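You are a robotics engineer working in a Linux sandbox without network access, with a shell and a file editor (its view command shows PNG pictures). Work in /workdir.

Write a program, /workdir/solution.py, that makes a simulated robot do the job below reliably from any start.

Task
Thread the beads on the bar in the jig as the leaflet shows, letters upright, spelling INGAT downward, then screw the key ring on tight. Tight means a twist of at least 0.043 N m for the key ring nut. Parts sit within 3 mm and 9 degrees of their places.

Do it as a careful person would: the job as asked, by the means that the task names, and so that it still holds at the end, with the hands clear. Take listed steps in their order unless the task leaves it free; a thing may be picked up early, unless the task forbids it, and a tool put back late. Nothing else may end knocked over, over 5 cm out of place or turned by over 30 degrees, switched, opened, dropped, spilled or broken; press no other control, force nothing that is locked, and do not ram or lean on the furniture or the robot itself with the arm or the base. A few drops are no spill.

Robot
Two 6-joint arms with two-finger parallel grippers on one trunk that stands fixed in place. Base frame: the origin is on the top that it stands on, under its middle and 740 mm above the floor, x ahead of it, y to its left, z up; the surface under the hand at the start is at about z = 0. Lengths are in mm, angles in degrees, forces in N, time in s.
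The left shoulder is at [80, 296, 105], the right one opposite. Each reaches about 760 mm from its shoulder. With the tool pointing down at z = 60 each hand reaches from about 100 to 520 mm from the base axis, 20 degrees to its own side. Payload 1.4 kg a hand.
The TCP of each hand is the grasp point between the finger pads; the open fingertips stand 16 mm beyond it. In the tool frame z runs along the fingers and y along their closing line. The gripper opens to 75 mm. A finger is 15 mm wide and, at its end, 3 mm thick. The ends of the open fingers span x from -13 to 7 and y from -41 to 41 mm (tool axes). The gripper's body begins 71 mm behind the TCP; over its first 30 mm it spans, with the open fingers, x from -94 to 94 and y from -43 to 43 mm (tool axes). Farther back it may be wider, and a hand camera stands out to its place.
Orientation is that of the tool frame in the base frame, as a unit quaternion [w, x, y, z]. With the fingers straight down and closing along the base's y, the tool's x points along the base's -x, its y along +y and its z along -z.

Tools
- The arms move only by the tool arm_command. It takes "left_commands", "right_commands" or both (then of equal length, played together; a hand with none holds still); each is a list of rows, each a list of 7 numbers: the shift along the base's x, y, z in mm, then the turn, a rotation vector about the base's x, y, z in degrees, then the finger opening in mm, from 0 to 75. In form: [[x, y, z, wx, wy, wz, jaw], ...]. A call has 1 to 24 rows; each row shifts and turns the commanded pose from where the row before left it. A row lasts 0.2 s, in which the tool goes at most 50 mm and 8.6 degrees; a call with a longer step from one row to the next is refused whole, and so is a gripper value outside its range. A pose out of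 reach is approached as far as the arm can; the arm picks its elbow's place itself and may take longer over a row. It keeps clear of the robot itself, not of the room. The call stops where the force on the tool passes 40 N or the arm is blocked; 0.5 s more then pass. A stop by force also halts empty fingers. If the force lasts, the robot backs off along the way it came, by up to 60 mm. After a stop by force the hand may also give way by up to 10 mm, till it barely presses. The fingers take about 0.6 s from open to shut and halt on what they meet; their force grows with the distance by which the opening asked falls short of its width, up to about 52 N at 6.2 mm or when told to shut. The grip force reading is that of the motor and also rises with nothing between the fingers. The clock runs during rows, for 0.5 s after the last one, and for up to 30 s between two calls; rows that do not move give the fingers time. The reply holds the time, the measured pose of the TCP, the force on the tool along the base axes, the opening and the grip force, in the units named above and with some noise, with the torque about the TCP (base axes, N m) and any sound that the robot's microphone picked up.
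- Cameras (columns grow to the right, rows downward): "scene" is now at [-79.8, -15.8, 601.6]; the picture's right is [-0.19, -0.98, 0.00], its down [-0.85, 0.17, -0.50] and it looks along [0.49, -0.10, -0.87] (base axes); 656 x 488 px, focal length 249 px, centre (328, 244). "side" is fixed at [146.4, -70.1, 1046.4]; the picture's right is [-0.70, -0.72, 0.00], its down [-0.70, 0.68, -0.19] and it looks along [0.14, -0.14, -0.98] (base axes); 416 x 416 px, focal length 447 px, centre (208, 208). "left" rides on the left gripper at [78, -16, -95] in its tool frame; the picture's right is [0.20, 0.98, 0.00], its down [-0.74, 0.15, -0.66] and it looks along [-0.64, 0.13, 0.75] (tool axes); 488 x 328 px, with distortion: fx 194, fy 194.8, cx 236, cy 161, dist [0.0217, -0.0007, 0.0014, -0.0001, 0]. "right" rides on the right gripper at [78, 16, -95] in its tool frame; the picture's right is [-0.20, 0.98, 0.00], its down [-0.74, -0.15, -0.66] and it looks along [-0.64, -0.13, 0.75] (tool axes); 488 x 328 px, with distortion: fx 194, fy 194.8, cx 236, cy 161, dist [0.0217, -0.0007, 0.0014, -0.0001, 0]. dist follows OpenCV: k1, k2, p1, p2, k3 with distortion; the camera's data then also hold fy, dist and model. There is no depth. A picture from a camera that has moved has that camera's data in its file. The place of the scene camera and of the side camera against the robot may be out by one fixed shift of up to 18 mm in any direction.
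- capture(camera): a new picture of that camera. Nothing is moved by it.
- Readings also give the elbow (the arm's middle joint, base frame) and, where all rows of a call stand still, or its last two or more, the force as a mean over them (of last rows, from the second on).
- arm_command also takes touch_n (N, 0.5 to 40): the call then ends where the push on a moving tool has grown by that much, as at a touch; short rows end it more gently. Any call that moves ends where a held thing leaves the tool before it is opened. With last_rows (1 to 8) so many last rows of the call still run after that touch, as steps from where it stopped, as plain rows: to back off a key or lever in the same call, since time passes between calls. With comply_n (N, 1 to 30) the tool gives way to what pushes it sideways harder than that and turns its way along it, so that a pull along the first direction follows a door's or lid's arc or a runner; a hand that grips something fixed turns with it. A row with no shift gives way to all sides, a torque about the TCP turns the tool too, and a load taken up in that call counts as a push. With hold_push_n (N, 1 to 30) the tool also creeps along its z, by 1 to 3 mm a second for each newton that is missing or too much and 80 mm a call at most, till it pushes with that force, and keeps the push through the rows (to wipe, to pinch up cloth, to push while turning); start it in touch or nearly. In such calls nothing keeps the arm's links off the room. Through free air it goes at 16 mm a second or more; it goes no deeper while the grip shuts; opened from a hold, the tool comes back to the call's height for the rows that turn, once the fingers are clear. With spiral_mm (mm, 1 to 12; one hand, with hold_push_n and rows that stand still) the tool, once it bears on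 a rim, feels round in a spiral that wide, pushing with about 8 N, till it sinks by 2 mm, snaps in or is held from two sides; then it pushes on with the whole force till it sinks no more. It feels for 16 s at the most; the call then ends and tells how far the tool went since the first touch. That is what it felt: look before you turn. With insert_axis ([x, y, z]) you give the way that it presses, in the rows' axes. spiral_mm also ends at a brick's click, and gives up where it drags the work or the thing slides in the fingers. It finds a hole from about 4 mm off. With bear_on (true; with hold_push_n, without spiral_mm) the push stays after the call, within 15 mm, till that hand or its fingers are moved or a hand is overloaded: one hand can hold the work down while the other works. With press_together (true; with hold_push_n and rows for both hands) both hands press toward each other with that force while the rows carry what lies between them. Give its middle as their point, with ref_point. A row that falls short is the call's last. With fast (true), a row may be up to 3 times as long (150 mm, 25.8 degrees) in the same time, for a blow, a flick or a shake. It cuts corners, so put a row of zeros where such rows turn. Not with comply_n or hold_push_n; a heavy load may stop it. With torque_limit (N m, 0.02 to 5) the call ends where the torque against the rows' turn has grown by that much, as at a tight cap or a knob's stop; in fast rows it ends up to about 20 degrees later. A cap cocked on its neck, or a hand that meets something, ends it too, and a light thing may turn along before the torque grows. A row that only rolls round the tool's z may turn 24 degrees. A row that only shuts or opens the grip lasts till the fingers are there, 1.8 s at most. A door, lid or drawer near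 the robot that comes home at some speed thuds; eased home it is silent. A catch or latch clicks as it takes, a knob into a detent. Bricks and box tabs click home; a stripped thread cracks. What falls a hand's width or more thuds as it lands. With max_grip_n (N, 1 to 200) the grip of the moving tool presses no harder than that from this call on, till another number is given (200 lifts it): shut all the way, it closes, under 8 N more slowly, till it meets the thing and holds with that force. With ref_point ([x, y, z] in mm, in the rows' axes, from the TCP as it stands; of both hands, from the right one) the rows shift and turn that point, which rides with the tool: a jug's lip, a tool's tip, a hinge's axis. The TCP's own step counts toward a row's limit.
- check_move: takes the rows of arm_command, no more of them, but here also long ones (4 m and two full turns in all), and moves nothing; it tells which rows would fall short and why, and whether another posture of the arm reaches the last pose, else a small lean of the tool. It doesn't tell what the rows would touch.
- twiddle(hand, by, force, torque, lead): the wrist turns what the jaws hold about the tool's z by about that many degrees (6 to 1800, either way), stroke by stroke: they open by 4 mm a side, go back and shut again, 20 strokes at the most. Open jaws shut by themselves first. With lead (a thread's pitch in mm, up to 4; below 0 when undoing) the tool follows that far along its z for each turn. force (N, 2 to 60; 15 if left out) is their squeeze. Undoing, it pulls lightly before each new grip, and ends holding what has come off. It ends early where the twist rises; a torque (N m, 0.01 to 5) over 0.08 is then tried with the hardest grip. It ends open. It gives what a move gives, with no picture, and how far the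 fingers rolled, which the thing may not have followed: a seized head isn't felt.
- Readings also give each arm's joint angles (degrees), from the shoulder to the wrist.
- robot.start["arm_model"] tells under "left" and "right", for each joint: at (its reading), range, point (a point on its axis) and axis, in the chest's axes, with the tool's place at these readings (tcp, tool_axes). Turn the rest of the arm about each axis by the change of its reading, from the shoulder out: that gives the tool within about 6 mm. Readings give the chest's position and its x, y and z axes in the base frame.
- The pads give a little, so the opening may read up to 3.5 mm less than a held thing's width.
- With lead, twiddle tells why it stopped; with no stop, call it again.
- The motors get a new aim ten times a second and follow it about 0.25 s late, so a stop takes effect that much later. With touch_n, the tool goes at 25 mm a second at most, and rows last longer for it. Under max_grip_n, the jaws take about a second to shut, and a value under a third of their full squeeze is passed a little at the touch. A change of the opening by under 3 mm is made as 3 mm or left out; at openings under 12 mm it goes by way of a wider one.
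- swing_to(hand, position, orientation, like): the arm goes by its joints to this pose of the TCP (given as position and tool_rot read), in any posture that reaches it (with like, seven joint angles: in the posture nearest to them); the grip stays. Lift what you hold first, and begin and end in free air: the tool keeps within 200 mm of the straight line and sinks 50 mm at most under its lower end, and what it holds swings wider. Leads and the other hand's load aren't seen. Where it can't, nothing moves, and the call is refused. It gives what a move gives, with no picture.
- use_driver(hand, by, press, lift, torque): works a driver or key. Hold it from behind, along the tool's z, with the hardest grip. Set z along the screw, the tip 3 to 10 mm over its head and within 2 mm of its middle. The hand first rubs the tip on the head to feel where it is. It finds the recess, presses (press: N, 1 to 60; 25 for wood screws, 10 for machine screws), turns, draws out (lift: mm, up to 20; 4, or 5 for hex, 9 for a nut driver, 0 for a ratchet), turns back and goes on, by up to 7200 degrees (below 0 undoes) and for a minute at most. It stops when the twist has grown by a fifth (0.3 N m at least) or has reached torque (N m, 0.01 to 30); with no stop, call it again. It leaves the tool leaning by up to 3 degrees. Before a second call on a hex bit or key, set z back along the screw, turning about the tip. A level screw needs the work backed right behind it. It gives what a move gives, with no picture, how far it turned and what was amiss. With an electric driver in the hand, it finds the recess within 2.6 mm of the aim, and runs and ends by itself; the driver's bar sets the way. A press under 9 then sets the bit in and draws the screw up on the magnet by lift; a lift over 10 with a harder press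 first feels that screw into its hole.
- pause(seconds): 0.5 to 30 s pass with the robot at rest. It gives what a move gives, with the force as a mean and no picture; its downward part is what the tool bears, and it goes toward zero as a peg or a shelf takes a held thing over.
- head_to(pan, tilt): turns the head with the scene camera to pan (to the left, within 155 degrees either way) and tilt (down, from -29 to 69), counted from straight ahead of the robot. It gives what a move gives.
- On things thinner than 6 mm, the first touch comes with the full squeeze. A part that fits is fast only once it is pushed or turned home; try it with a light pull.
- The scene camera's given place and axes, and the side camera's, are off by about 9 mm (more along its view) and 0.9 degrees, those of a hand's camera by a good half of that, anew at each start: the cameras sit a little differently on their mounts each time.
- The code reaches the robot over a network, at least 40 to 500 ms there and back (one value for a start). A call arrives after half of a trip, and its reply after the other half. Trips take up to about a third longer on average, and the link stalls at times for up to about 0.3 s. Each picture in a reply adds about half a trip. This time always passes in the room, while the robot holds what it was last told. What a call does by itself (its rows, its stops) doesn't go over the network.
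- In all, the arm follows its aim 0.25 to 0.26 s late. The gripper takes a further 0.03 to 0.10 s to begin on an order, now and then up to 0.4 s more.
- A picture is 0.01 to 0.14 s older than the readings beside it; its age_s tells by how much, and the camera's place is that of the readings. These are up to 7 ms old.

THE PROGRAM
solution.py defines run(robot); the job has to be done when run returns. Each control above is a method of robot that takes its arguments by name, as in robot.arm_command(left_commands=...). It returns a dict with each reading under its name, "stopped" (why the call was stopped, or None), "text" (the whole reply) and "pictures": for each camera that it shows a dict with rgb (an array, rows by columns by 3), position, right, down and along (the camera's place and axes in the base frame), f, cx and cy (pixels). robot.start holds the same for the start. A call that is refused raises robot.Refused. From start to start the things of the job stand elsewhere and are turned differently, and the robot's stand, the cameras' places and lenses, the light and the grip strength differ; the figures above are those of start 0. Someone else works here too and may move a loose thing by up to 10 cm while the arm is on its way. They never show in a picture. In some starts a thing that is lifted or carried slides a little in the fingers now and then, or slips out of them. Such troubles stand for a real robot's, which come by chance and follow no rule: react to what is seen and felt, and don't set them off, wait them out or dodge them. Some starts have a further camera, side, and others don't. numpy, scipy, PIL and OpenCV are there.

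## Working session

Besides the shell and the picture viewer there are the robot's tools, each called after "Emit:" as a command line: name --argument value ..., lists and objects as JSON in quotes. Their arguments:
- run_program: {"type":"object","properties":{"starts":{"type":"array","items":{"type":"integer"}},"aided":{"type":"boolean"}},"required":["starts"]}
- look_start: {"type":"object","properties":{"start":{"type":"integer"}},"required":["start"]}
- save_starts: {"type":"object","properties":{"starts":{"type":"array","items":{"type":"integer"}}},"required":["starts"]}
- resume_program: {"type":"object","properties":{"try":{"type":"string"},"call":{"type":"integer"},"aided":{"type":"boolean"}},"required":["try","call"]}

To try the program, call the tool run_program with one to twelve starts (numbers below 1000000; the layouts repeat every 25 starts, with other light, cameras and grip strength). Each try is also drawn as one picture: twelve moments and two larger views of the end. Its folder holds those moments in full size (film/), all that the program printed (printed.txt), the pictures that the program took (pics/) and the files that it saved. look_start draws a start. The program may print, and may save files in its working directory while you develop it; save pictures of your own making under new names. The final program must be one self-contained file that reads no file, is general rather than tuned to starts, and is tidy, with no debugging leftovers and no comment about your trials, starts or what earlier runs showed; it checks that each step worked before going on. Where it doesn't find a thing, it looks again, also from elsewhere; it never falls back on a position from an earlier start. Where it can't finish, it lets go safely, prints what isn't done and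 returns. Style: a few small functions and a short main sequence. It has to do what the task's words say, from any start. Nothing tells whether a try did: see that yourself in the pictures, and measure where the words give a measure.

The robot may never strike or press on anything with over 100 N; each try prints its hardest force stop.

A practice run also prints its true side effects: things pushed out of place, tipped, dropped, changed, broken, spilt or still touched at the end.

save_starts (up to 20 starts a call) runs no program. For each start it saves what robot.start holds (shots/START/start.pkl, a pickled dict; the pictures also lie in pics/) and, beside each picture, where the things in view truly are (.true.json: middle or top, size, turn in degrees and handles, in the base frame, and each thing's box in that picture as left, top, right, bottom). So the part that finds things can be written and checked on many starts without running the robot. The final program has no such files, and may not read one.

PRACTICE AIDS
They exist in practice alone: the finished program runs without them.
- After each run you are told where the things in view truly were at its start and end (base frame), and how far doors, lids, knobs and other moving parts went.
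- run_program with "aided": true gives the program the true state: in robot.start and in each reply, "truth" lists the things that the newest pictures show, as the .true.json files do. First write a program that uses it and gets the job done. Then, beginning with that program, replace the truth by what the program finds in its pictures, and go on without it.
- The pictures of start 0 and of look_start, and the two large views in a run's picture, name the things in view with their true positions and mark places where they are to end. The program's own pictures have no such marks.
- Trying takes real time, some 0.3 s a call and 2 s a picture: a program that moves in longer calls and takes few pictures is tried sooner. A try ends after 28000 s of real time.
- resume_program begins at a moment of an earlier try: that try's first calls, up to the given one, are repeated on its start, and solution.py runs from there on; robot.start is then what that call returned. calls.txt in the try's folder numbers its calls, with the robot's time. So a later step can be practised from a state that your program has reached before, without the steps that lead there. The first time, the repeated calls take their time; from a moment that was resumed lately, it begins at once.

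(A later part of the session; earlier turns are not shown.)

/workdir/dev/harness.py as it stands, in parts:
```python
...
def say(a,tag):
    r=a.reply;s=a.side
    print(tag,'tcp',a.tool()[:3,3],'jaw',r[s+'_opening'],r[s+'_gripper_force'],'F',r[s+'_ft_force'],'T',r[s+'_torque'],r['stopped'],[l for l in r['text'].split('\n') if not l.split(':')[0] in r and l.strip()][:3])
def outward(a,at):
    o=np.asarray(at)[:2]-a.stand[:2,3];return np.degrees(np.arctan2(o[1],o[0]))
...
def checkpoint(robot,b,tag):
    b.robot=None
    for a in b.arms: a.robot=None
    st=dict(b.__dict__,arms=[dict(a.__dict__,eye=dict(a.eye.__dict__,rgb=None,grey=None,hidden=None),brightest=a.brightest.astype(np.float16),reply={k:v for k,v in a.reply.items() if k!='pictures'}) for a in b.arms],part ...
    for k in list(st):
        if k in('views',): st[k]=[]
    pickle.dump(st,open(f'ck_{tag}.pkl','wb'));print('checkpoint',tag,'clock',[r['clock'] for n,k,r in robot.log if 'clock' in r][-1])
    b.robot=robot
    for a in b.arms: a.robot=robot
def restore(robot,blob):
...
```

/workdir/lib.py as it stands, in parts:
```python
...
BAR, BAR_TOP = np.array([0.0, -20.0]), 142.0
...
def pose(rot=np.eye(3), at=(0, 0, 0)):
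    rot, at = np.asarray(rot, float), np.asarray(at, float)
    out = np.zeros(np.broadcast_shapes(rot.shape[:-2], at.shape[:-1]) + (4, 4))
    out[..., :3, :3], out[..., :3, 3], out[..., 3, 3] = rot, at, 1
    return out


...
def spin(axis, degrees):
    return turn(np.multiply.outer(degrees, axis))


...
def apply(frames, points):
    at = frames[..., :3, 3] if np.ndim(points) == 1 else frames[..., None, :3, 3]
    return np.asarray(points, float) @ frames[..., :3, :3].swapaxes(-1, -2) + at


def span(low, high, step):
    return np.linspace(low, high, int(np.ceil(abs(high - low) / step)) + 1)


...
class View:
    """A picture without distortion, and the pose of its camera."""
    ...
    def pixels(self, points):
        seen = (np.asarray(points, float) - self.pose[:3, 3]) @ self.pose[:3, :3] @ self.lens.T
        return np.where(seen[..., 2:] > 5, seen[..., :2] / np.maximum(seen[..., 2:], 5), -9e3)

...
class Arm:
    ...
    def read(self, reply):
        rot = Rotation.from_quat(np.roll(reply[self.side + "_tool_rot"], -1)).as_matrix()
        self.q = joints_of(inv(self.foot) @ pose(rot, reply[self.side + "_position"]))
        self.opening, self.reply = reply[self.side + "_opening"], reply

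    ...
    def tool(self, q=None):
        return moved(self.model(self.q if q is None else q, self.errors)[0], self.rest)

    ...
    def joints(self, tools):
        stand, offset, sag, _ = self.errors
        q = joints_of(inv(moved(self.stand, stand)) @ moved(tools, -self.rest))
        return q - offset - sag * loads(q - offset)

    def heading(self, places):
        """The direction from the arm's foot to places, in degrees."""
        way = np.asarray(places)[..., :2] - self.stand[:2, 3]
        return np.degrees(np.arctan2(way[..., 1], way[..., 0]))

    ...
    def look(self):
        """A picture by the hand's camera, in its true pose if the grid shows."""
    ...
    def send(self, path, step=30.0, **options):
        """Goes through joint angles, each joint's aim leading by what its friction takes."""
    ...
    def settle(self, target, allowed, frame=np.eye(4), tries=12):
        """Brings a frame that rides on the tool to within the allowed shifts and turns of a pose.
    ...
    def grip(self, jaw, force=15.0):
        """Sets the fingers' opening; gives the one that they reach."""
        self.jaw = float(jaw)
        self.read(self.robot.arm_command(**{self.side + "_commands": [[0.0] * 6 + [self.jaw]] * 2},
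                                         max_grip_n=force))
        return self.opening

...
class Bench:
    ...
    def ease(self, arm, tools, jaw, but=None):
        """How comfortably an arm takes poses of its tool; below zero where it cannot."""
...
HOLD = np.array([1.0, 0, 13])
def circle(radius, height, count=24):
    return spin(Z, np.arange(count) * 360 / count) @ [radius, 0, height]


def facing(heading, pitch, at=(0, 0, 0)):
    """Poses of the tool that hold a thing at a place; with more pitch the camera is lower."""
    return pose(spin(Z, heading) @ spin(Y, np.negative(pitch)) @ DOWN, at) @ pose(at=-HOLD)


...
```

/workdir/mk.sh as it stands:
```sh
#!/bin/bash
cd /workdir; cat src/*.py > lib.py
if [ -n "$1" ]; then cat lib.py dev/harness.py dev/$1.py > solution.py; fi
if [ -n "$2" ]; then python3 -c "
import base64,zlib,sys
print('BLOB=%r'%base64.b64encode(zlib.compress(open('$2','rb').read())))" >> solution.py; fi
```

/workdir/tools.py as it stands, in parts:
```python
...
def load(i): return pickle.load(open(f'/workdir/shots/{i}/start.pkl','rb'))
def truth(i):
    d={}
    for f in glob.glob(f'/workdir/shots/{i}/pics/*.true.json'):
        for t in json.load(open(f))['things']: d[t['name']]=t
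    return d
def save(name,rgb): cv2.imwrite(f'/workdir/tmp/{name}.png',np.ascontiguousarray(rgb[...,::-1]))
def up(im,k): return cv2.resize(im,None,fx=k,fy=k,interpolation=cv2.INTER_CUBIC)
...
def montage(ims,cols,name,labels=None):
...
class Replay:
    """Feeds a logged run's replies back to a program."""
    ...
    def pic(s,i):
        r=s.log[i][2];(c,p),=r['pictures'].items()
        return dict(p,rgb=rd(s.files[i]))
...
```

Emit:
resume_program --try "012_start10" --call 315 --aided true

```text
start 10: the program ran to its end; ended at 370 s after 35 calls; force stops 0; side effects: none; picture: runs/013_start10/film.png
truly, at the start (base frame, mm): red flower bead middle [378.0, -112.0, 15.0], turned 99.0 degrees; purple letter bead middle [210.0, -18.0, 15.0], turned 92.0 degrees; blue letter bead middle [380.0, -320.0, 15.0], turned 122.0 degrees; green letter bead middle [341.0, -45.0, 15.0], turned -169.0 degrees; yellow letter bead middle [337.0, -103.0, 15.0], turned -157.0 degrees; pink letter bead middle [101.0, -12.0, 15.0], turned -141.0 degrees; white round bead middle [206.0, -124.0, 15.0], turned -169.0 degrees; key ring nut middle [314.0, -264.0, 15.0], turned -64.0 degrees; teal letter bead middle [477.0, -237.0, 15.0], turned -55.0 degrees; charm bar middle [318.0, -170.0, 76.0], turned -45.0 degrees; bead board middle [332.0, -156.0, 15.0], turned -45.0 degrees; orange letter bead middle [301.0, -53.0, 15.0], turned -48.0 degrees; bead charm leaflet middle [543.0, -21.0, 133.0], turned -47.0 degrees
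truly, at the end (base frame, mm): red flower bead middle [317.0, -170.0, 42.0], turned 13.0 degrees; purple letter bead middle [318.0, -169.0, 56.0], turned 42.0 degrees; blue letter bead middle [318.0, -169.0, 70.0], turned 133.0 degrees; green letter bead middle [318.0, -170.0, 84.0], turned -138.0 degrees; yellow letter bead middle [318.0, -169.0, 98.0], turned 129.0 degrees; pink letter bead middle [318.0, -169.0, 112.0], turned -141.0 degrees; white round bead middle [319.0, -170.0, 126.0], turned 129.0 degrees; key ring nut middle [318.0, -170.0, 157.0], turned 145.0 degrees; charm bar middle [318.0, -170.0, 76.0], turned -47.0 degrees; bead board middle [332.0, -155.0, 15.0], turned -45.0 degrees; orange letter bead middle [301.0, -53.0, 15.0], turned -48.0 degrees; teal letter bead middle [477.0, -237.0, 15.0], turned -55.0 degrees; bead charm leaflet middle [543.0, -21.0, 133.0], turned -47.0 degrees
[ 0.08  0.45  4.09 -1.96  0.72  2.8 ] ([319.0, -169.0, 165.0], -91.0, 2, [318.0, -169.0, 76.0], 0)
0 [-0.56  0.3   2.41 -2.65  1.17  1.75] ([319.0, -169.0, 164.0], -92.0, 3, [318.0, -169.0, 76.0], 0) [-1.1, -0.5, -0.7]
-2 [-0.61  0.55 -1.14 -3.49  1.64  1.27] ([319.0, -168.0, 160.0], -93.0, 4, [318.0, -169.0, 76.0], 0) [-1.0, -0.3, -0.6]
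-4 [ 0.99  1.5  -4.21 -3.39  1.09  2.89] ([321.0, -169.0, 157.0], -92.0, 1, [319.0, -169.0, 76.0], 1) [2.2, 0.1, 5.9]
-6 [ 0.71  1.62 -4.26 -3.59  1.36  1.19] ([321.0, -169.0, 157.0], -94.0, 1, [319.0, -169.0, 76.0], 1) [1.4, -0.1, 6.8]
checkpoint on clock 357.4
0 [-1.28 -0.73  0.79  0.7   0.53  0.39] ([317.0, -170.0, 157.0], -124.0, 1, [318.0, -170.0, 76.0], 1) [2.8, 0.6, 3.4] [0.01, 0.05, 0.04] 13.4
1 [-0.74  0.44  0.74  1.06  0.03  0.12] ([318.0, -169.0, 157.0], -154.0, 0, [318.0, -169.0, 76.0], 0) [1.8, 0.1, 3.0] [0.0, 0.03, -0.01] 13.4
2 [0.73 0.74 0.69 0.85 0.13 0.27] ([320.0, -170.0, 157.0], 176.0, 1, [319.0, -170.0, 76.0], 1) [-2.0, -2.3, 0.6] [0.01, -0.03, 0.01] 13.4
3 [ 0.84  0.88  0.51  0.42 -0.26 -0.05] ([320.0, -170.0, 157.0], 146.0, 1, [319.0, -170.0, 76.0], 1) [-0.9, -1.4, 0.5] [0.01, -0.04, 0.04] 13.4
clock: 368.9
left_position: [387.3, 218.2, 124.2]
left_tool_rot: [-0.007, 0.005, 1.0, -0.006]
left_ft_force: [0.0, 1.3, -0.7]
left_torque: [0.01, -0.04, 0.01]
left_opening: 75.0
left_gripper_force: 0.0
left_joint angles: [12.1, 24.9, 0.0, 74.4, 81.3, 89.2, 11.5]
left_elbow: [187.9, 272.1, 344.2]
right_position: [318.6, -172.6, 153.1]
right_tool_rot: [0.174, 0.281, 0.941, -0.078]
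right_ft_force: [-0.9, -1.4, 0.5]
right_torque: [0.01, -0.04, 0.04]
right_opening: 13.4
right_gripper_force: 14.2
right_joint angles: [30.7, 1.3, 0.0, 96.1, 75.3, 110.8, 62.6]
right_elbow: [82.1, -286.9, 369.0]
right joints allow a turn about the tool's z of: [50.0, -190.0]
chest position: [0.0, -0.2, 105.0]
chest axes: [[1.0, 0.0, 0.0], [0.0, 1.0, 0.0], [0.0, 0.0, 1.0]]
head pan, tilt: [-35.5, 63.4]
([318.0, -170.0, 157.0], 145.0, 0, [318.0, -170.0, 76.0], 0)
```

```bash
cd /workdir && grep -n "357\.[0-9] s" runs/013_start10/calls.txt; cat > dev/e8.py <<'E'
def nt(robot):
    t=robot.truth['key ring nut'];return t['centre'],t['yaw'],t['tilt'],t['foot_top_z'],robot.truth['charm bar']['yaw']
def main(robot):
    b=restore(robot,BLOB);a=b.arms[0];h=a.heading(BAR)
    z=BAR_TOP-4+7
    hs=span(-100,100,10)
    for p in (10,15,22,30): print(p,b.ease(a,facing(h+hs,p+0*hs,[*BAR,z]),36,'bar').round())
    for k in range(12):
        arc=span(60,-70,6.5)
        a.send(a.joints(facing(h+arc,22+0*arc,[*BAR,z-1])),torque_limit=0.15);r=a.reply;a.look()
        print(k,r['stopped'],nt(robot),r['right_torque'],r['right_opening'],apply(a.tool(),HOLD))
        if r['stopped']: break
        z=robot.truth['key ring nut']['centre'][2]-12
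        a.grip(38);a.send(a.joints(facing(h+arc[::-1],22+0*arc,[*BAR,z+.5])));a.look()
        a.settle(pose(facing(h+60,22)[:3,:3],[*BAR,z]),np.array([1,1,1.5,3,3,6]),pose(at=HOLD));y=nt(robot)[1]
        checkpoint(robot,b,'s%d'%k)
        a.grip(0,8);a.look();print('   grip',a.opening,y,nt(robot))
E
./mk.sh e8 runs/013_start10/ck_on.pkl; sed -i "s/;print('checkpoint',tag,'clock',\[r\['clock'\] for n,k,r in robot.log if 'clock' in r\]\[-1\])/;print('ck',tag,len(robot.log)-1,end=' ')/" dev/harness.py;./mk.sh e8 runs/013_start10/ck_on.pkl
```

```text
339:339 357.4 s arm_command
340:340 357.5 s capture
```

Emit:
resume_program --try "013_start10" --call 340 --aided true

```text
start 10: the program ran to its end; ended at 665 s after 127 calls; force stops 0; side effects: charm eye is still touched; picture: runs/014_start10/film.png
truly, at the start (base frame, mm): red flower bead middle [378.0, -112.0, 15.0], turned 99.0 degrees; purple letter bead middle [210.0, -18.0, 15.0], turned 92.0 degrees; blue letter bead middle [380.0, -320.0, 15.0], turned 122.0 degrees; green letter bead middle [341.0, -45.0, 15.0], turned -169.0 degrees; yellow letter bead middle [337.0, -103.0, 15.0], turned -157.0 degrees; pink letter bead middle [101.0, -12.0, 15.0], turned -141.0 degrees; white round bead middle [206.0, -124.0, 15.0], turned -169.0 degrees; key ring nut middle [314.0, -264.0, 15.0], turned -64.0 degrees; teal letter bead middle [477.0, -237.0, 15.0], turned -55.0 degrees; charm bar middle [318.0, -170.0, 76.0], turned -45.0 degrees; bead board middle [332.0, -156.0, 15.0], turned -45.0 degrees; orange letter bead middle [301.0, -53.0, 15.0], turned -48.0 degrees; bead charm leaflet middle [543.0, -21.0, 133.0], turned -47.0 degrees
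truly, at the end (base frame, mm): red flower bead middle [318.0, -169.0, 42.0], turned 13.0 degrees; purple letter bead middle [319.0, -169.0, 56.0], turned 43.0 degrees; blue letter bead middle [319.0, -169.0, 70.0], turned 133.0 degrees; green letter bead middle [319.0, -170.0, 84.0], turned -138.0 degrees; yellow letter bead middle [319.0, -169.0, 98.0], turned 129.0 degrees; pink letter bead middle [319.0, -169.0, 112.0], turned -140.0 degrees; white round bead middle [320.0, -169.0, 126.0], turned 129.0 degrees; key ring nut middle [320.0, -170.0, 155.0], turned 105.0 degrees; charm bar middle [319.0, -170.0, 76.0], turned -47.0 degrees; bead board middle [332.0, -155.0, 15.0], turned -45.0 degrees; orange letter bead middle [301.0, -53.0, 15.0], turned -48.0 degrees; teal letter bead middle [477.0, -237.0, 15.0], turned -55.0 degrees; bead charm leaflet middle [543.0, -21.0, 133.0], turned -47.0 degrees
[-10.  -5.   1.   7.   8.   8.   8.   8.   8.   8.   8.   8.   8.   8.   8.   8.   8.   8.   1.  -5. -10.]
0 None ([318.0, -168.0, 157.0], 136.0, 0, [138.0, 176.0], -48.0) [0.01, -0.01, 0.04] 13.4 [ -1.41 -19.56 143.44]
ck s0 10    grip 13.4 136.0 ([318.0, -169.0, 157.0], 121.0, 0, [138.0, 176.0], -46.0)
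1 None ([318.0, -171.0, 157.0], -12.0, 1, [137.0, 176.0], -48.0) [0.0, -0.01, 0.01] 13.4 [ -0.48 -21.09 144.19]
ck s1 21    grip 22.2 -12.0 ([318.0, -170.0, 157.0], -12.0, 0, [138.0, 176.0], -47.0)
2 None ([318.0, -170.0, 157.0], -144.0, 0, [137.0, 176.0], -48.0) [-0.03, -0.01, 0.03] 22.2 [ -0.3  -20.45 145.78]
ck s2 31    grip 13.2 -145.0 ([318.0, -170.0, 157.0], -125.0, 0, [137.0, 176.0], -44.0)
3 None ([318.0, -170.0, 156.0], 106.0, 0, [137.0, 176.0], -48.0) [0.0, -0.01, 0.05] 13.2 [  0.43 -19.83 146.62]
ck s3 42    grip 13.2 105.0 ([319.0, -169.0, 156.0], 106.0, 0, [137.0, 176.0], -47.0)
4 None ([318.0, -170.0, 156.0], -26.0, 0, [137.0, 175.0], -48.0) [0.0, -0.02, 0.04] 13.2 [ -0.67 -20.31 143.47]
ck s4 51    grip 20.9 -26.0 ([318.0, -170.0, 156.0], -27.0, 0, [137.0, 175.0], -48.0)
5 None ([317.0, -168.0, 156.0], 168.0, 1, [136.0, 175.0], -47.0) [0.02, -0.01, 0.01] 13.2 [  0.66 -19.87 142.78]
ck s5 65    grip 22.4 167.0 ([319.0, -170.0, 156.0], 168.0, 0, [137.0, 175.0], -47.0)
6 None ([318.0, -169.0, 156.0], 36.0, 0, [136.0, 175.0], -48.0) [0.06, 0.01, 0.04] 22.4 [ -0.96 -19.81 142.8 ]
ck s6 74    grip 13.4 36.0 ([318.0, -170.0, 156.0], 55.0, 0, [136.0, 175.0], -44.0)
7 None ([319.0, -167.0, 156.0], -75.0, 1, [136.0, 175.0], -47.0) [0.04, -0.03, 0.04] 13.4 [ -1.5  -18.26 143.98]
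ck s7 83    grip 13.0 -75.0 ([318.0, -170.0, 156.0], -75.0, 0, [136.0, 175.0], -46.0)
8 None ([319.0, -168.0, 155.0], 154.0, 1, [136.0, 175.0], -47.0) [0.02, -0.01, 0.03] 13.0 [ -0.7  -18.42 144.21]
ck s8 94    grip 13.4 154.0 ([319.0, -170.0, 155.0], 121.0, 0, [136.0, 175.0], -46.0)
9 None ([318.0, -169.0, 155.0], -12.0, 0, [136.0, 174.0], -48.0) [0.0, 0.02, 0.03] 13.4 [ -1.   -20.28 142.84]
ck s9 103    grip 22.2 -12.0 ([319.0, -169.0, 155.0], -13.0, 0, [136.0, 174.0], -48.0)
10 None ([319.0, -168.0, 155.0], -143.0, 1, [135.0, 174.0], -47.0) [0.03, -0.05, 0.07] 22.2 [ -0.57 -18.57 143.37]
ck s10 113    grip 13.2 -143.0 ([318.0, -170.0, 155.0], -125.0, 0, [136.0, 174.0], -44.0)
11 None ([319.0, -169.0, 155.0], 105.0, 1, [135.0, 174.0], -47.0) [0.09, -0.03, 0.03] 13.2 [ -0.61 -18.87 143.53]
ck s11 125    grip 13.2 105.0 ([320.0, -170.0, 155.0], 105.0, 1, [135.0, 174.0], -47.0)
```

```bash
cd /workdir && cat > dev/e9.py <<'E'
def nt(robot):
    t=robot.truth['key ring nut'];return t['centre'],t['yaw'],t['tilt'],t['foot_top_z'],robot.truth['charm bar']['yaw'],robot.truth['white round bead']['yaw']
def main(robot):
    b=restore(robot,BLOB);a=b.arms[0];h=a.heading(BAR)
    for k in range(24):
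        z=robot.truth['key ring nut']['centre'][2]-12
        a.grip(0,8);a.look();y=nt(robot)[1]
        arc=span(65,-65,6.5)
        a.send(a.joints(facing(h+arc,22+0*arc,[*BAR,z])),torque_limit=0.06);r=a.reply;a.look()
        print(k,(y-nt(robot)[1])%360,r['stopped'],nt(robot),r['right_torque'],r['right_opening'])
        if r['stopped']: 
            checkpoint(robot,b,'end');break
        a.grip(38);a.send(a.joints(facing(h+arc[::-1],22+0*arc,[*BAR,z+.5])));a.look()
        a.settle(pose(facing(h+65,22)[:3,:3],[*BAR,z]),np.array([1,1,1.5,3,3,6]),pose(at=HOLD))
        checkpoint(robot,b,'s%d'%k)
E
./mk.sh e9 runs/014_start10/ck_s11.pkl; tail -4 runs/014_start10/calls.txt
```

```text
464 660.4 s arm_command
465 661.2 s arm_command
466 664.5 s arm_command
467 664.6 s capture
```

Emit:
resume_program --try "014_start10" --call 465 --aided true

```text
start 10: the program ran to its end; ended at 776 s after 40 calls; force stops 0; side effects: charm eye is still touched; picture: runs/015_start10/film.png
truly, at the start (base frame, mm): red flower bead middle [378.0, -112.0, 15.0], turned 99.0 degrees; purple letter bead middle [210.0, -18.0, 15.0], turned 92.0 degrees; blue letter bead middle [380.0, -320.0, 15.0], turned 122.0 degrees; green letter bead middle [341.0, -45.0, 15.0], turned -169.0 degrees; yellow letter bead middle [337.0, -103.0, 15.0], turned -157.0 degrees; pink letter bead middle [101.0, -12.0, 15.0], turned -141.0 degrees; white round bead middle [206.0, -124.0, 15.0], turned -169.0 degrees; key ring nut middle [314.0, -264.0, 15.0], turned -64.0 degrees; teal letter bead middle [477.0, -237.0, 15.0], turned -55.0 degrees; charm bar middle [318.0, -170.0, 76.0], turned -45.0 degrees; bead board middle [332.0, -156.0, 15.0], turned -45.0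 degrees; orange letter bead middle [301.0, -53.0, 15.0], turned -48.0 degrees; bead charm leaflet middle [543.0, -21.0, 133.0], turned -47.0 degrees
truly, at the end (base frame, mm): red flower bead middle [318.0, -169.0, 42.0], turned 12.0 degrees; purple letter bead middle [318.0, -169.0, 56.0], turned 41.0 degrees; blue letter bead middle [318.0, -169.0, 70.0], turned 131.0 degrees; green letter bead middle [318.0, -170.0, 84.0], turned -139.0 degrees; yellow letter bead middle [318.0, -169.0, 98.0], turned 128.0 degrees; pink letter bead middle [318.0, -169.0, 112.0], turned -141.0 degrees; white round bead middle [318.0, -170.0, 126.0], turned 128.0 degrees; key ring nut middle [318.0, -170.0, 154.0], turned -85.0 degrees; charm bar middle [318.0, -170.0, 76.0], turned -48.0 degrees; bead board middle [332.0, -155.0, 15.0], turned -45.0 degrees; orange letter bead middle [301.0, -53.0, 15.0], turned -48.0 degrees; teal letter bead middle [477.0, -237.0, 15.0], turned -55.0 degrees; bead charm leaflet middle [543.0, -21.0, 133.0], turned -47.0 degrees
0 128.0 None ([319.0, -170.0, 154.0], -23.0, 0, [135.0, 174.0], -48.0, 128.0) [0.02, 0.01, 0.05] 13.2
ck s0 9 1 131.0 None ([318.0, -168.0, 154.0], 171.0, 0, [135.0, 173.0], -48.0, 128.0) [0.04, -0.05, 0.02] 13.2
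ck s1 18 2 131.0 None ([319.0, -168.0, 154.0], 40.0, 1, [135.0, 173.0], -47.0, 128.0) [0.04, 0.0, 0.03] 22.2
ck s2 27 3 129.0 None ([319.0, -168.0, 154.0], -70.0, 1, [134.0, 173.0], -48.0, 129.0) [-0.01, -0.02, 0.08] 13.4
ck s3 36 4 15.0 stopped in row 9 (right hand): the torque grew by the amount asked; the commanded pose is now the measured one ([318.0, -170.0, 154.0], -85.0, 0, [134.0, 173.0], -48.0, 128.0) [0.01, 0.05, 0.03] 13.0
ck end 40
```

```bash
cd /workdir && cat > dev/e10.py <<'E'
def nt(robot):
    t=robot.truth['key ring nut'];return t['yaw'],robot.truth['charm bar']['yaw'],robot.truth['bead board']['yaw']
def main(robot):
    b=restore(robot,BLOB);a=b.arms[0];h=a.heading(BAR)
    z=robot.truth['key ring nut']['centre'][2]-12
    a.grip(0,FORCE);a.look();print(nt(robot),a.reply['right_gripper_force'])
    for d in span(60,-66,6):
        a.send(a.joints(facing(h+np.array([d]),np.array([22]),[*BAR,z])));r=a.reply
        ts=[robot.pause(seconds=0.5)['right_torque'] for i in range(3)];a.look()
        T=a.tool()
        print(d,nt(robot),np.round(np.degrees(np.arctan2(-T[0,1],T[1,1]))-h,1),np.mean(ts,0),np.std(ts,0)[2].round(3),(a.aim-a.q)[5].round(2),r['right_opening'],r['right_gripper_force'],[l for l in r['text'].split('\n') if 'sound' in l or 'hear' in l])
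FORCE=8
E
./mk.sh e10 runs/015_start10/ck_s3.pkl; tail -6 runs/015_start10/calls.txt
```

```text
500 768.4 s arm_command
501 768.5 s capture
502 771.9 s arm_command
503 772.0 s capture
504 775.5 s arm_command
505 775.6 s capture
```

Emit:
resume_program --try "015_start10" --call 501 --aided true

```text
start 10: the program ran to its end; ended at 876 s after 112 calls; force stops 0; side effects: charm eye is still touched; picture: runs/016_start10/film.png
truly, at the start (base frame, mm): red flower bead middle [378.0, -112.0, 15.0], turned 99.0 degrees; purple letter bead middle [210.0, -18.0, 15.0], turned 92.0 degrees; blue letter bead middle [380.0, -320.0, 15.0], turned 122.0 degrees; green letter bead middle [341.0, -45.0, 15.0], turned -169.0 degrees; yellow letter bead middle [337.0, -103.0, 15.0], turned -157.0 degrees; pink letter bead middle [101.0, -12.0, 15.0], turned -141.0 degrees; white round bead middle [206.0, -124.0, 15.0], turned -169.0 degrees; key ring nut middle [314.0, -264.0, 15.0], turned -64.0 degrees; teal letter bead middle [477.0, -237.0, 15.0], turned -55.0 degrees; charm bar middle [318.0, -170.0, 76.0], turned -45.0 degrees; bead board middle [332.0, -156.0, 15.0], turned -45.0 degrees; orange letter bead middle [301.0, -53.0, 15.0], turned -48.0 degrees; bead charm leaflet middle [543.0, -21.0, 133.0], turned -47.0 degrees
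truly, at the end (base frame, mm): red flower bead middle [318.0, -170.0, 42.0], turned 18.0 degrees; purple letter bead middle [318.0, -169.0, 56.0], turned 48.0 degrees; blue letter bead middle [318.0, -170.0, 70.0], turned 138.0 degrees; green letter bead middle [319.0, -170.0, 84.0], turned -132.0 degrees; yellow letter bead middle [319.0, -170.0, 98.0], turned 136.0 degrees; pink letter bead middle [319.0, -170.0, 112.0], turned -134.0 degrees; white round bead middle [319.0, -171.0, 126.0], turned 135.0 degrees; key ring nut middle [319.0, -171.0, 154.0], turned -88.0 degrees; charm bar middle [319.0, -170.0, 76.0], turned -42.0 degrees; bead board middle [332.0, -155.0, 15.0], turned -45.0 degrees; orange letter bead middle [301.0, -53.0, 15.0], turned -48.0 degrees; teal letter bead middle [477.0, -237.0, 15.0], turned -55.0 degrees; bead charm leaflet middle [543.0, -21.0, 133.0], turned -47.0 degrees
(-70.0, -47.0, -45.0) 10.5
60.0 (-75.0, -48.0, -45.0) 59.8 [-0.    0.04  0.06] 0.012 1.04 13.0 10.2 []
54.0 (-81.0, -49.0, -45.0) 54.5 [0.   0.02 0.06] 0.026 1.36 13.0 9.9 []
48.0 (-86.0, -49.0, -45.0) 48.5 [0.01 0.05 0.09] 0.033 1.25 13.0 9.8 []
42.0 (-88.0, -49.0, -45.0) 42.3 [-0.02  0.02  0.1 ] 0.017 1.35 13.0 10.9 []
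36.0 (-88.0, -49.0, -45.0) 36.7 [0.02 0.03 0.09] 0.008 1.04 13.2 11.1 []
30.0 (-94.0, -49.0, -45.0) 30.2 [0.01 0.03 0.08] 0.005 1.07 13.2 11.3 []
24.0 (-97.0, -50.0, -45.0) 24.8 [-0.01 -0.02  0.18] 0.026 0.78 13.4 10.7 []
18.0 (-98.0, -52.0, -45.0) 19.1 [0.02 0.04 0.26] 0.012 1.45 14.3 10.9 []
12.0 (-98.0, -51.0, -45.0) 12.2 [0.05 0.05 0.26] 0.019 0.89 16.1 10.6 []
6.0 (-98.0, -51.0, -45.0) 6.4 [0.08 0.   0.26] 0.033 0.99 17.6 10.9 []
0.0 (-98.0, -51.0, -45.0) -0.1 [0.03 0.02 0.23] 0.016 0.88 19.1 11.8 []
-6.0 (-97.0, -51.0, -45.0) -6.2 [0.06 0.   0.22] 0.014 0.64 20.5 11.8 []
-12.0 (-97.0, -51.0, -45.0) -12.1 [0.05 0.   0.17] 0.017 0.84 21.1 11.4 []
-18.0 (-98.0, -51.0, -45.0) -17.5 [ 0.05 -0.    0.26] 0.021 1.17 21.8 11.5 []
-24.0 (-96.0, -51.0, -45.0) -24.3 [ 0.05 -0.05  0.11] 0.017 0.76 22.4 10.4 []
-30.0 (-96.0, -49.0, -45.0) -30.6 [0.01 0.   0.14] 0.017 1.15 22.4 11.2 []
-36.0 (-96.0, -49.0, -45.0) -35.7 [ 0.03 -0.01  0.13] 0.017 0.78 22.2 10.1 []
-42.0 (-95.0, -48.0, -45.0) -42.5 [ 0.03 -0.01  0.09] 0.009 1.0 22.2 10.4 []
-48.0 (-95.0, -48.0, -45.0) -48.0 [ 0.02 -0.02  0.07] 0.031 0.64 22.0 8.4 []
-54.0 (-91.0, -44.0, -45.0) -54.5 [ 0.   -0.01 -0.  ] 0.021 0.92 21.1 4.7 []
-60.0 (-89.0, -43.0, -45.0) -60.4 [ 0.01 -0.04 -0.03] 0.025 0.66 19.8 3.7 []
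-66.0 (-88.0, -42.0, -45.0) -66.5 [-0.01 -0.02 -0.03] 0.005 0.2 17.6 5.3 []
```

```bash
cd /workdir && sed -i 's/FORCE=8/FORCE=40/; s/span(60,-66,6)/span(60,-30,3)/; s/for i in range(3)/for i in range(2)/' dev/e10.py && python3 - <<'E'
p='/workdir/dev/e10.py';s=open(p).read()
s=s.replace("[l for l in r['text'].split('\\n') if 'sound' in l or 'hear' in l]","r['stopped'],[l for l in r['text'].split('\\n') if not l.split(':')[0] in r and l.strip() and 'allow' not in l]")
open(p,'w').write(s)
E
./mk.sh e10 runs/015_start10/ck_s3.pkl
```

```text
(no output)
```

Emit:
resume_program --try "015_start10" --call 501 --aided true

```text
start 10: the program ran to its end; ended at 870 s after 126 calls; force stops 0; side effects: charm eye is still touched; picture: runs/017_start10/film.png
truly, at the start (base frame, mm): red flower bead middle [378.0, -112.0, 15.0], turned 99.0 degrees; purple letter bead middle [210.0, -18.0, 15.0], turned 92.0 degrees; blue letter bead middle [380.0, -320.0, 15.0], turned 122.0 degrees; green letter bead middle [341.0, -45.0, 15.0], turned -169.0 degrees; yellow letter bead middle [337.0, -103.0, 15.0], turned -157.0 degrees; pink letter bead middle [101.0, -12.0, 15.0], turned -141.0 degrees; white round bead middle [206.0, -124.0, 15.0], turned -169.0 degrees; key ring nut middle [314.0, -264.0, 15.0], turned -64.0 degrees; teal letter bead middle [477.0, -237.0, 15.0], turned -55.0 degrees; charm bar middle [318.0, -170.0, 76.0], turned -45.0 degrees; bead board middle [332.0, -156.0, 15.0], turned -45.0 degrees; orange letter bead middle [301.0, -53.0, 15.0], turned -48.0 degrees; bead charm leaflet middle [543.0, -21.0, 133.0], turned -47.0 degrees
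truly, at the end (base frame, mm): red flower bead middle [316.0, -161.0, 42.0], turned 1.0 degrees; purple letter bead middle [316.0, -161.0, 56.0], turned 30.0 degrees; blue letter bead middle [316.0, -160.0, 70.0], turned 120.0 degrees; green letter bead middle [316.0, -161.0, 84.0], turned -150.0 degrees; yellow letter bead middle [316.0, -160.0, 98.0], turned 118.0 degrees; pink letter bead middle [316.0, -160.0, 112.0], turned -152.0 degrees; white round bead middle [316.0, -160.0, 126.0], turned 118.0 degrees; key ring nut middle [316.0, -160.0, 154.0], turned -106.0 degrees; charm bar middle [316.0, -161.0, 76.0], turned -59.0 degrees; bead board middle [332.0, -149.0, 15.0], turned -51.0 degrees; orange letter bead middle [312.0, -44.0, 15.0], turned -54.0 degrees; teal letter bead middle [467.0, -246.0, 15.0], turned -61.0 degrees; bead charm leaflet middle [543.0, -21.0, 133.0], turned -47.0 degrees
(-70.0, -47.0, -45.0) 37.3
60.0 (-75.0, -48.0, -45.0) 60.3 [-0.05  0.05  0.04] 0.005 1.38 12.5 37.0 None []
57.0 (-78.0, -49.0, -45.0) 57.2 [-0.03  0.03  0.07] 0.0 1.11 12.5 37.1 None []
54.0 (-81.0, -49.0, -45.0) 54.2 [-0.03  0.07  0.07] 0.01 1.07 12.5 36.4 None []
51.0 (-84.0, -49.0, -45.0) 51.2 [-0.01  0.1   0.1 ] 0.0 0.99 12.5 37.1 None []
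48.0 (-87.0, -49.0, -45.0) 48.2 [0.01 0.1  0.11] 0.005 1.09 12.5 37.2 None []
45.0 (-90.0, -49.0, -45.0) 45.4 [0.03 0.05 0.1 ] 0.0 0.92 12.5 37.2 None []
42.0 (-93.0, -49.0, -45.0) 42.0 [0.01 0.08 0.1 ] 0.0 0.99 12.5 36.9 None []
39.0 (-96.0, -49.0, -45.0) 39.3 [0.   0.08 0.13] 0.01 0.96 12.5 37.2 None []
36.0 (-97.0, -51.0, -45.0) 36.7 [0.03 0.08 0.17] 0.015 1.3 12.5 37.3 None []
33.0 (-98.0, -51.0, -45.0) 33.8 [0.04 0.04 0.23] 0.025 1.34 12.5 37.2 None []
30.0 (-98.0, -51.0, -45.0) 30.7 [0.03 0.06 0.24] 0.005 1.39 12.8 37.9 None []
27.0 (-98.0, -51.0, -45.0) 27.5 [0.01 0.04 0.22] 0.02 1.21 12.8 38.2 None []
24.0 (-99.0, -52.0, -45.0) 24.9 [-0.04  0.06  0.33] 0.0 1.29 12.8 38.7 None []
21.0 (-100.0, -53.0, -45.0) 22.6 [-0.01 -0.01  0.43] 0.01 1.7 12.8 38.3 None []
18.0 (-101.0, -54.0, -45.0) 19.8 [-0.03 -0.02  0.59] 0.01 1.9 13.0 38.6 None []
15.0 (-103.0, -55.0, -45.0) 17.6 [ 0.03 -0.07  0.77] 0.0 1.9 13.2 40.4 None []
12.0 (-104.0, -56.0, -45.0) 14.8 [ 0.03 -0.07  1.06] 0.005 1.9 13.4 42.2 None []
9.0 (-104.0, -57.0, -45.0) 10.8 [0.09 0.04 1.21] 0.04 1.9 14.3 46.4 None []
6.0 (-104.0, -57.0, -45.0) 7.3 [0.1  0.01 1.17] 0.01 1.52 15.4 51.1 None []
3.0 (-104.0, -57.0, -45.0) 3.6 [ 0.1  -0.02  1.17] 0.015 1.06 16.5 51.1 None []
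0.0 (-104.0, -57.0, -45.0) 0.7 [ 0.15 -0.08  1.21] 0.015 1.28 17.2 50.7 None []
-3.0 (-106.0, -59.0, -47.0) -0.3 [ 0.07 -0.05  1.21] 0.01 1.14 17.6 50.7 None []
-6.0 (-110.0, -62.0, -50.0) -1.3 [ 0.15 -0.13  1.26] 0.02 1.28 17.8 51.4 None []
-9.0 (-108.0, -61.0, -51.0) -11.4 [ 0.24 -0.06  0.79] 0.025 0.18 19.8 50.6 None []
-12.0 (-108.0, -61.0, -51.0) -12.6 [0.28 0.04 0.78] 0.015 -1.01 20.2 50.5 None []
-15.0 (-108.0, -61.0, -51.0) -17.6 [ 0.28 -0.01  0.71] 0.01 -0.61 20.7 50.7 None []
-18.0 (-107.0, -61.0, -51.0) -19.3 [0.28 0.   0.71] 0.01 -0.34 20.9 50.8 None []
-21.0 (-108.0, -61.0, -51.0) -21.8 [ 0.35 -0.04  0.82] 0.01 0.3 21.1 51.2 None []
-24.0 (-109.0, -61.0, -51.0) -22.9 [ 0.4  -0.09  0.94] 0.01 0.96 21.1 51.0 None []
-27.0 (-106.0, -61.0, -51.0) -29.7 [0.23 0.01 0.42] 0.005 1.0 21.8 50.8 None []
-30.0 (-106.0, -59.0, -51.0) -30.2 [ 0.28 -0.05  0.4 ] 0.01 -1.42 21.8 51.1 None []
```

```bash
cd /workdir && cat > t9.py <<'E'
exec(open('lib.py').read())
from tools import *
import os
np.set_printoptions(precision=0,suppress=True,linewidth=200)
im=np.full((900,1500,3),255,np.uint8)
P=lambda p:(int(750+p[0]*1.0),int(420-p[1]*1.0))
cv2.rectangle(im,P((-280,115)),P((280,-115)),(0,0,0))
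for i in sorted(map(int,os.listdir('shots'))):
    t=truth(i);b=t['bead board'];B=inv(pose(spin(Z,b['yaw']),[*b['centre'][:2],0]))
    l=apply(B,np.array([60,300,0]));r=apply(B,np.array([60,-300,0]))
    for q,c in((l,(0,160,0)),(r,(0,0,255))): cv2.putText(im,str(i),P(q),0,.5,c)
    out=[]
    for n,x in t.items():
        p=apply(B,np.array(x['centre']))
        if 'bead' in n and 'board' not in n and 'leaflet' not in n or 'nut' in n:
            cv2.circle(im,P(p),3,(255,0,0) if x['tilt']>10 and 'nut' not in n else (0,200,200) if 'nut' in n else (0,0,0),-1)
            if abs(p[0])>275 or abs(p[1])>108: cv2.putText(im,str(i),P(p+[4,0,0]),0,.35,(120,120,120))
            if 'nut' not in n and x['tilt']>3: out.append((n.split()[0],x['tilt'],x['centre'][2]))
    print(i,b['yaw'],l[:2],r[:2],out)
save('m',im)
E
python3 t9.py
```

```text
0 -45.0 [-564.  180.] [-140. -245.] [('white', 100, 8.0)]
1 -135.0 [   1. -344.] [425.  80.] [('white', 80, 8.0)]
2 -45.0 [-565.  129.] [-141. -295.] [('purple', 90, 7.0)]
3 -135.0 [   1. -344.] [425.  80.] []
4 -135.0 [   1. -344.] [425.  80.] []
5 -45.0 [-565.   80.] [-141. -344.] [('blue', 90, 9.0)]
6 -45.0 [-564.  180.] [-140. -245.] [('green', 34, 11.0)]
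7 -45.0 [-565.  129.] [-141. -295.] []
8 -45.0 [-565.  129.] [-141. -295.] [('blue', 90, 7.0), ('white', 180, 7.0)]
9 -45.0 [-565.  129.] [-141. -295.] []
10 -45.0 [-515.  130.] [ -91. -294.] []
12 -90.0 [-145. -215.] [ 455. -215.] [('red', 90, 8.0)]
13 -45.0 [-565.  129.] [-141. -295.] []
14 -45.0 [-515.  130.] [ -91. -294.] [('green', 90, 7.0)]
15 -45.0 [-515.  130.] [ -91. -294.] []
16 -135.0 [   1. -344.] [425.  80.] [('white', 180, 7.0)]
17 -45.0 [-515.  180.] [ -91. -245.] []
19 -45.0 [-515.   79.] [ -91. -345.] []
20 -45.0 [-515.  130.] [ -91. -294.] [('pink', 90, 9.0)]
21 -45.0 [-565.  129.] [-141. -295.] []
22 -45.0 [-515.  130.] [ -91. -294.] []
23 -45.0 [-565.   80.] [-141. -344.] [('purple', 90, 7.0), ('yellow', 90, 7.0)]
24 -45.0 [-564.  180.] [-140. -245.] []
25 -45.0 [-564.  180.] [-140. -245.] [('white', 100, 8.0)]
26 -135.0 [   1. -344.] [425.  80.] [('white', 80, 8.0)]
36 -45.0 [-565.  129.] [-141. -295.] []
```

View /workdir/tmp/m.png

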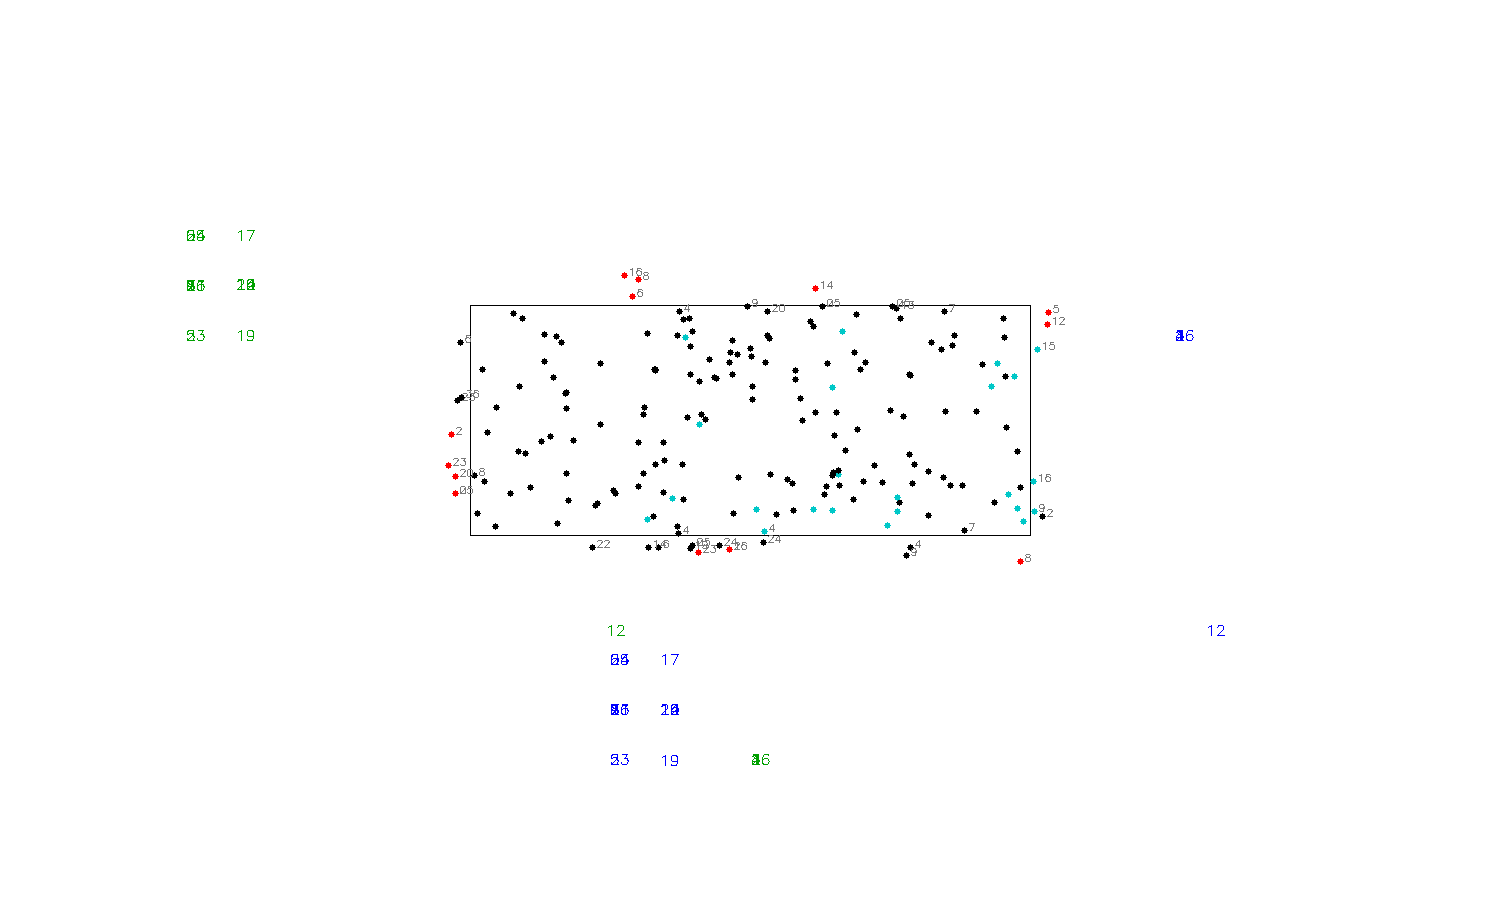

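```bash
cd /workdir && cat > t10.py <<'E'
exec(open('lib.py').read())
from tools import *
R=Replay('010_start10');T={}
ims=[];lab=[]
looks={n[0]:n for n in R.notes if n[1]=='look'}
for i,(n,k,r) in enumerate(R.log):
    for t in r.get('truth') or []: T[t['name']]=t
    if i in looks and looks[i][5]>25:
        v=View(R.pic(i));v.pose=looks[i][3];b=T['bead board'];B=inv(pose(spin(Z,b['yaw']),[*b['centre'][:2],0]))
        for nm,t in T.items():
            if 'bead' in nm and 'board' not in nm and 'leaf' not in nm:
                p=apply(B,np.array(t['centre']));d=norm(p-v.pose[:3,3]);u=v.pixels(p)
                if d<150 and 30<u[0]<450 and 30<u[1]<300 and p[2]<20:
                    c=cv2.getRectSubPix(v.rgb,(40,40),tuple(map(float,u)))
                    ims.append(up(np.clip(c*1.5,0,255).astype(np.uint8),6));lab.append(f'{i} {d:.0f}')
print(len(ims));montage(ims[:40],8,'m',lab)
ims=[load(i)['pictures']['scene']['rgb'][::2,::2] for i in list(range(11))+[12,13,14,15,16,17,19,20,21,22,23,24,36]]
montage(ims,6,'m2')
E
python3 t10.py
```

```text
21
```

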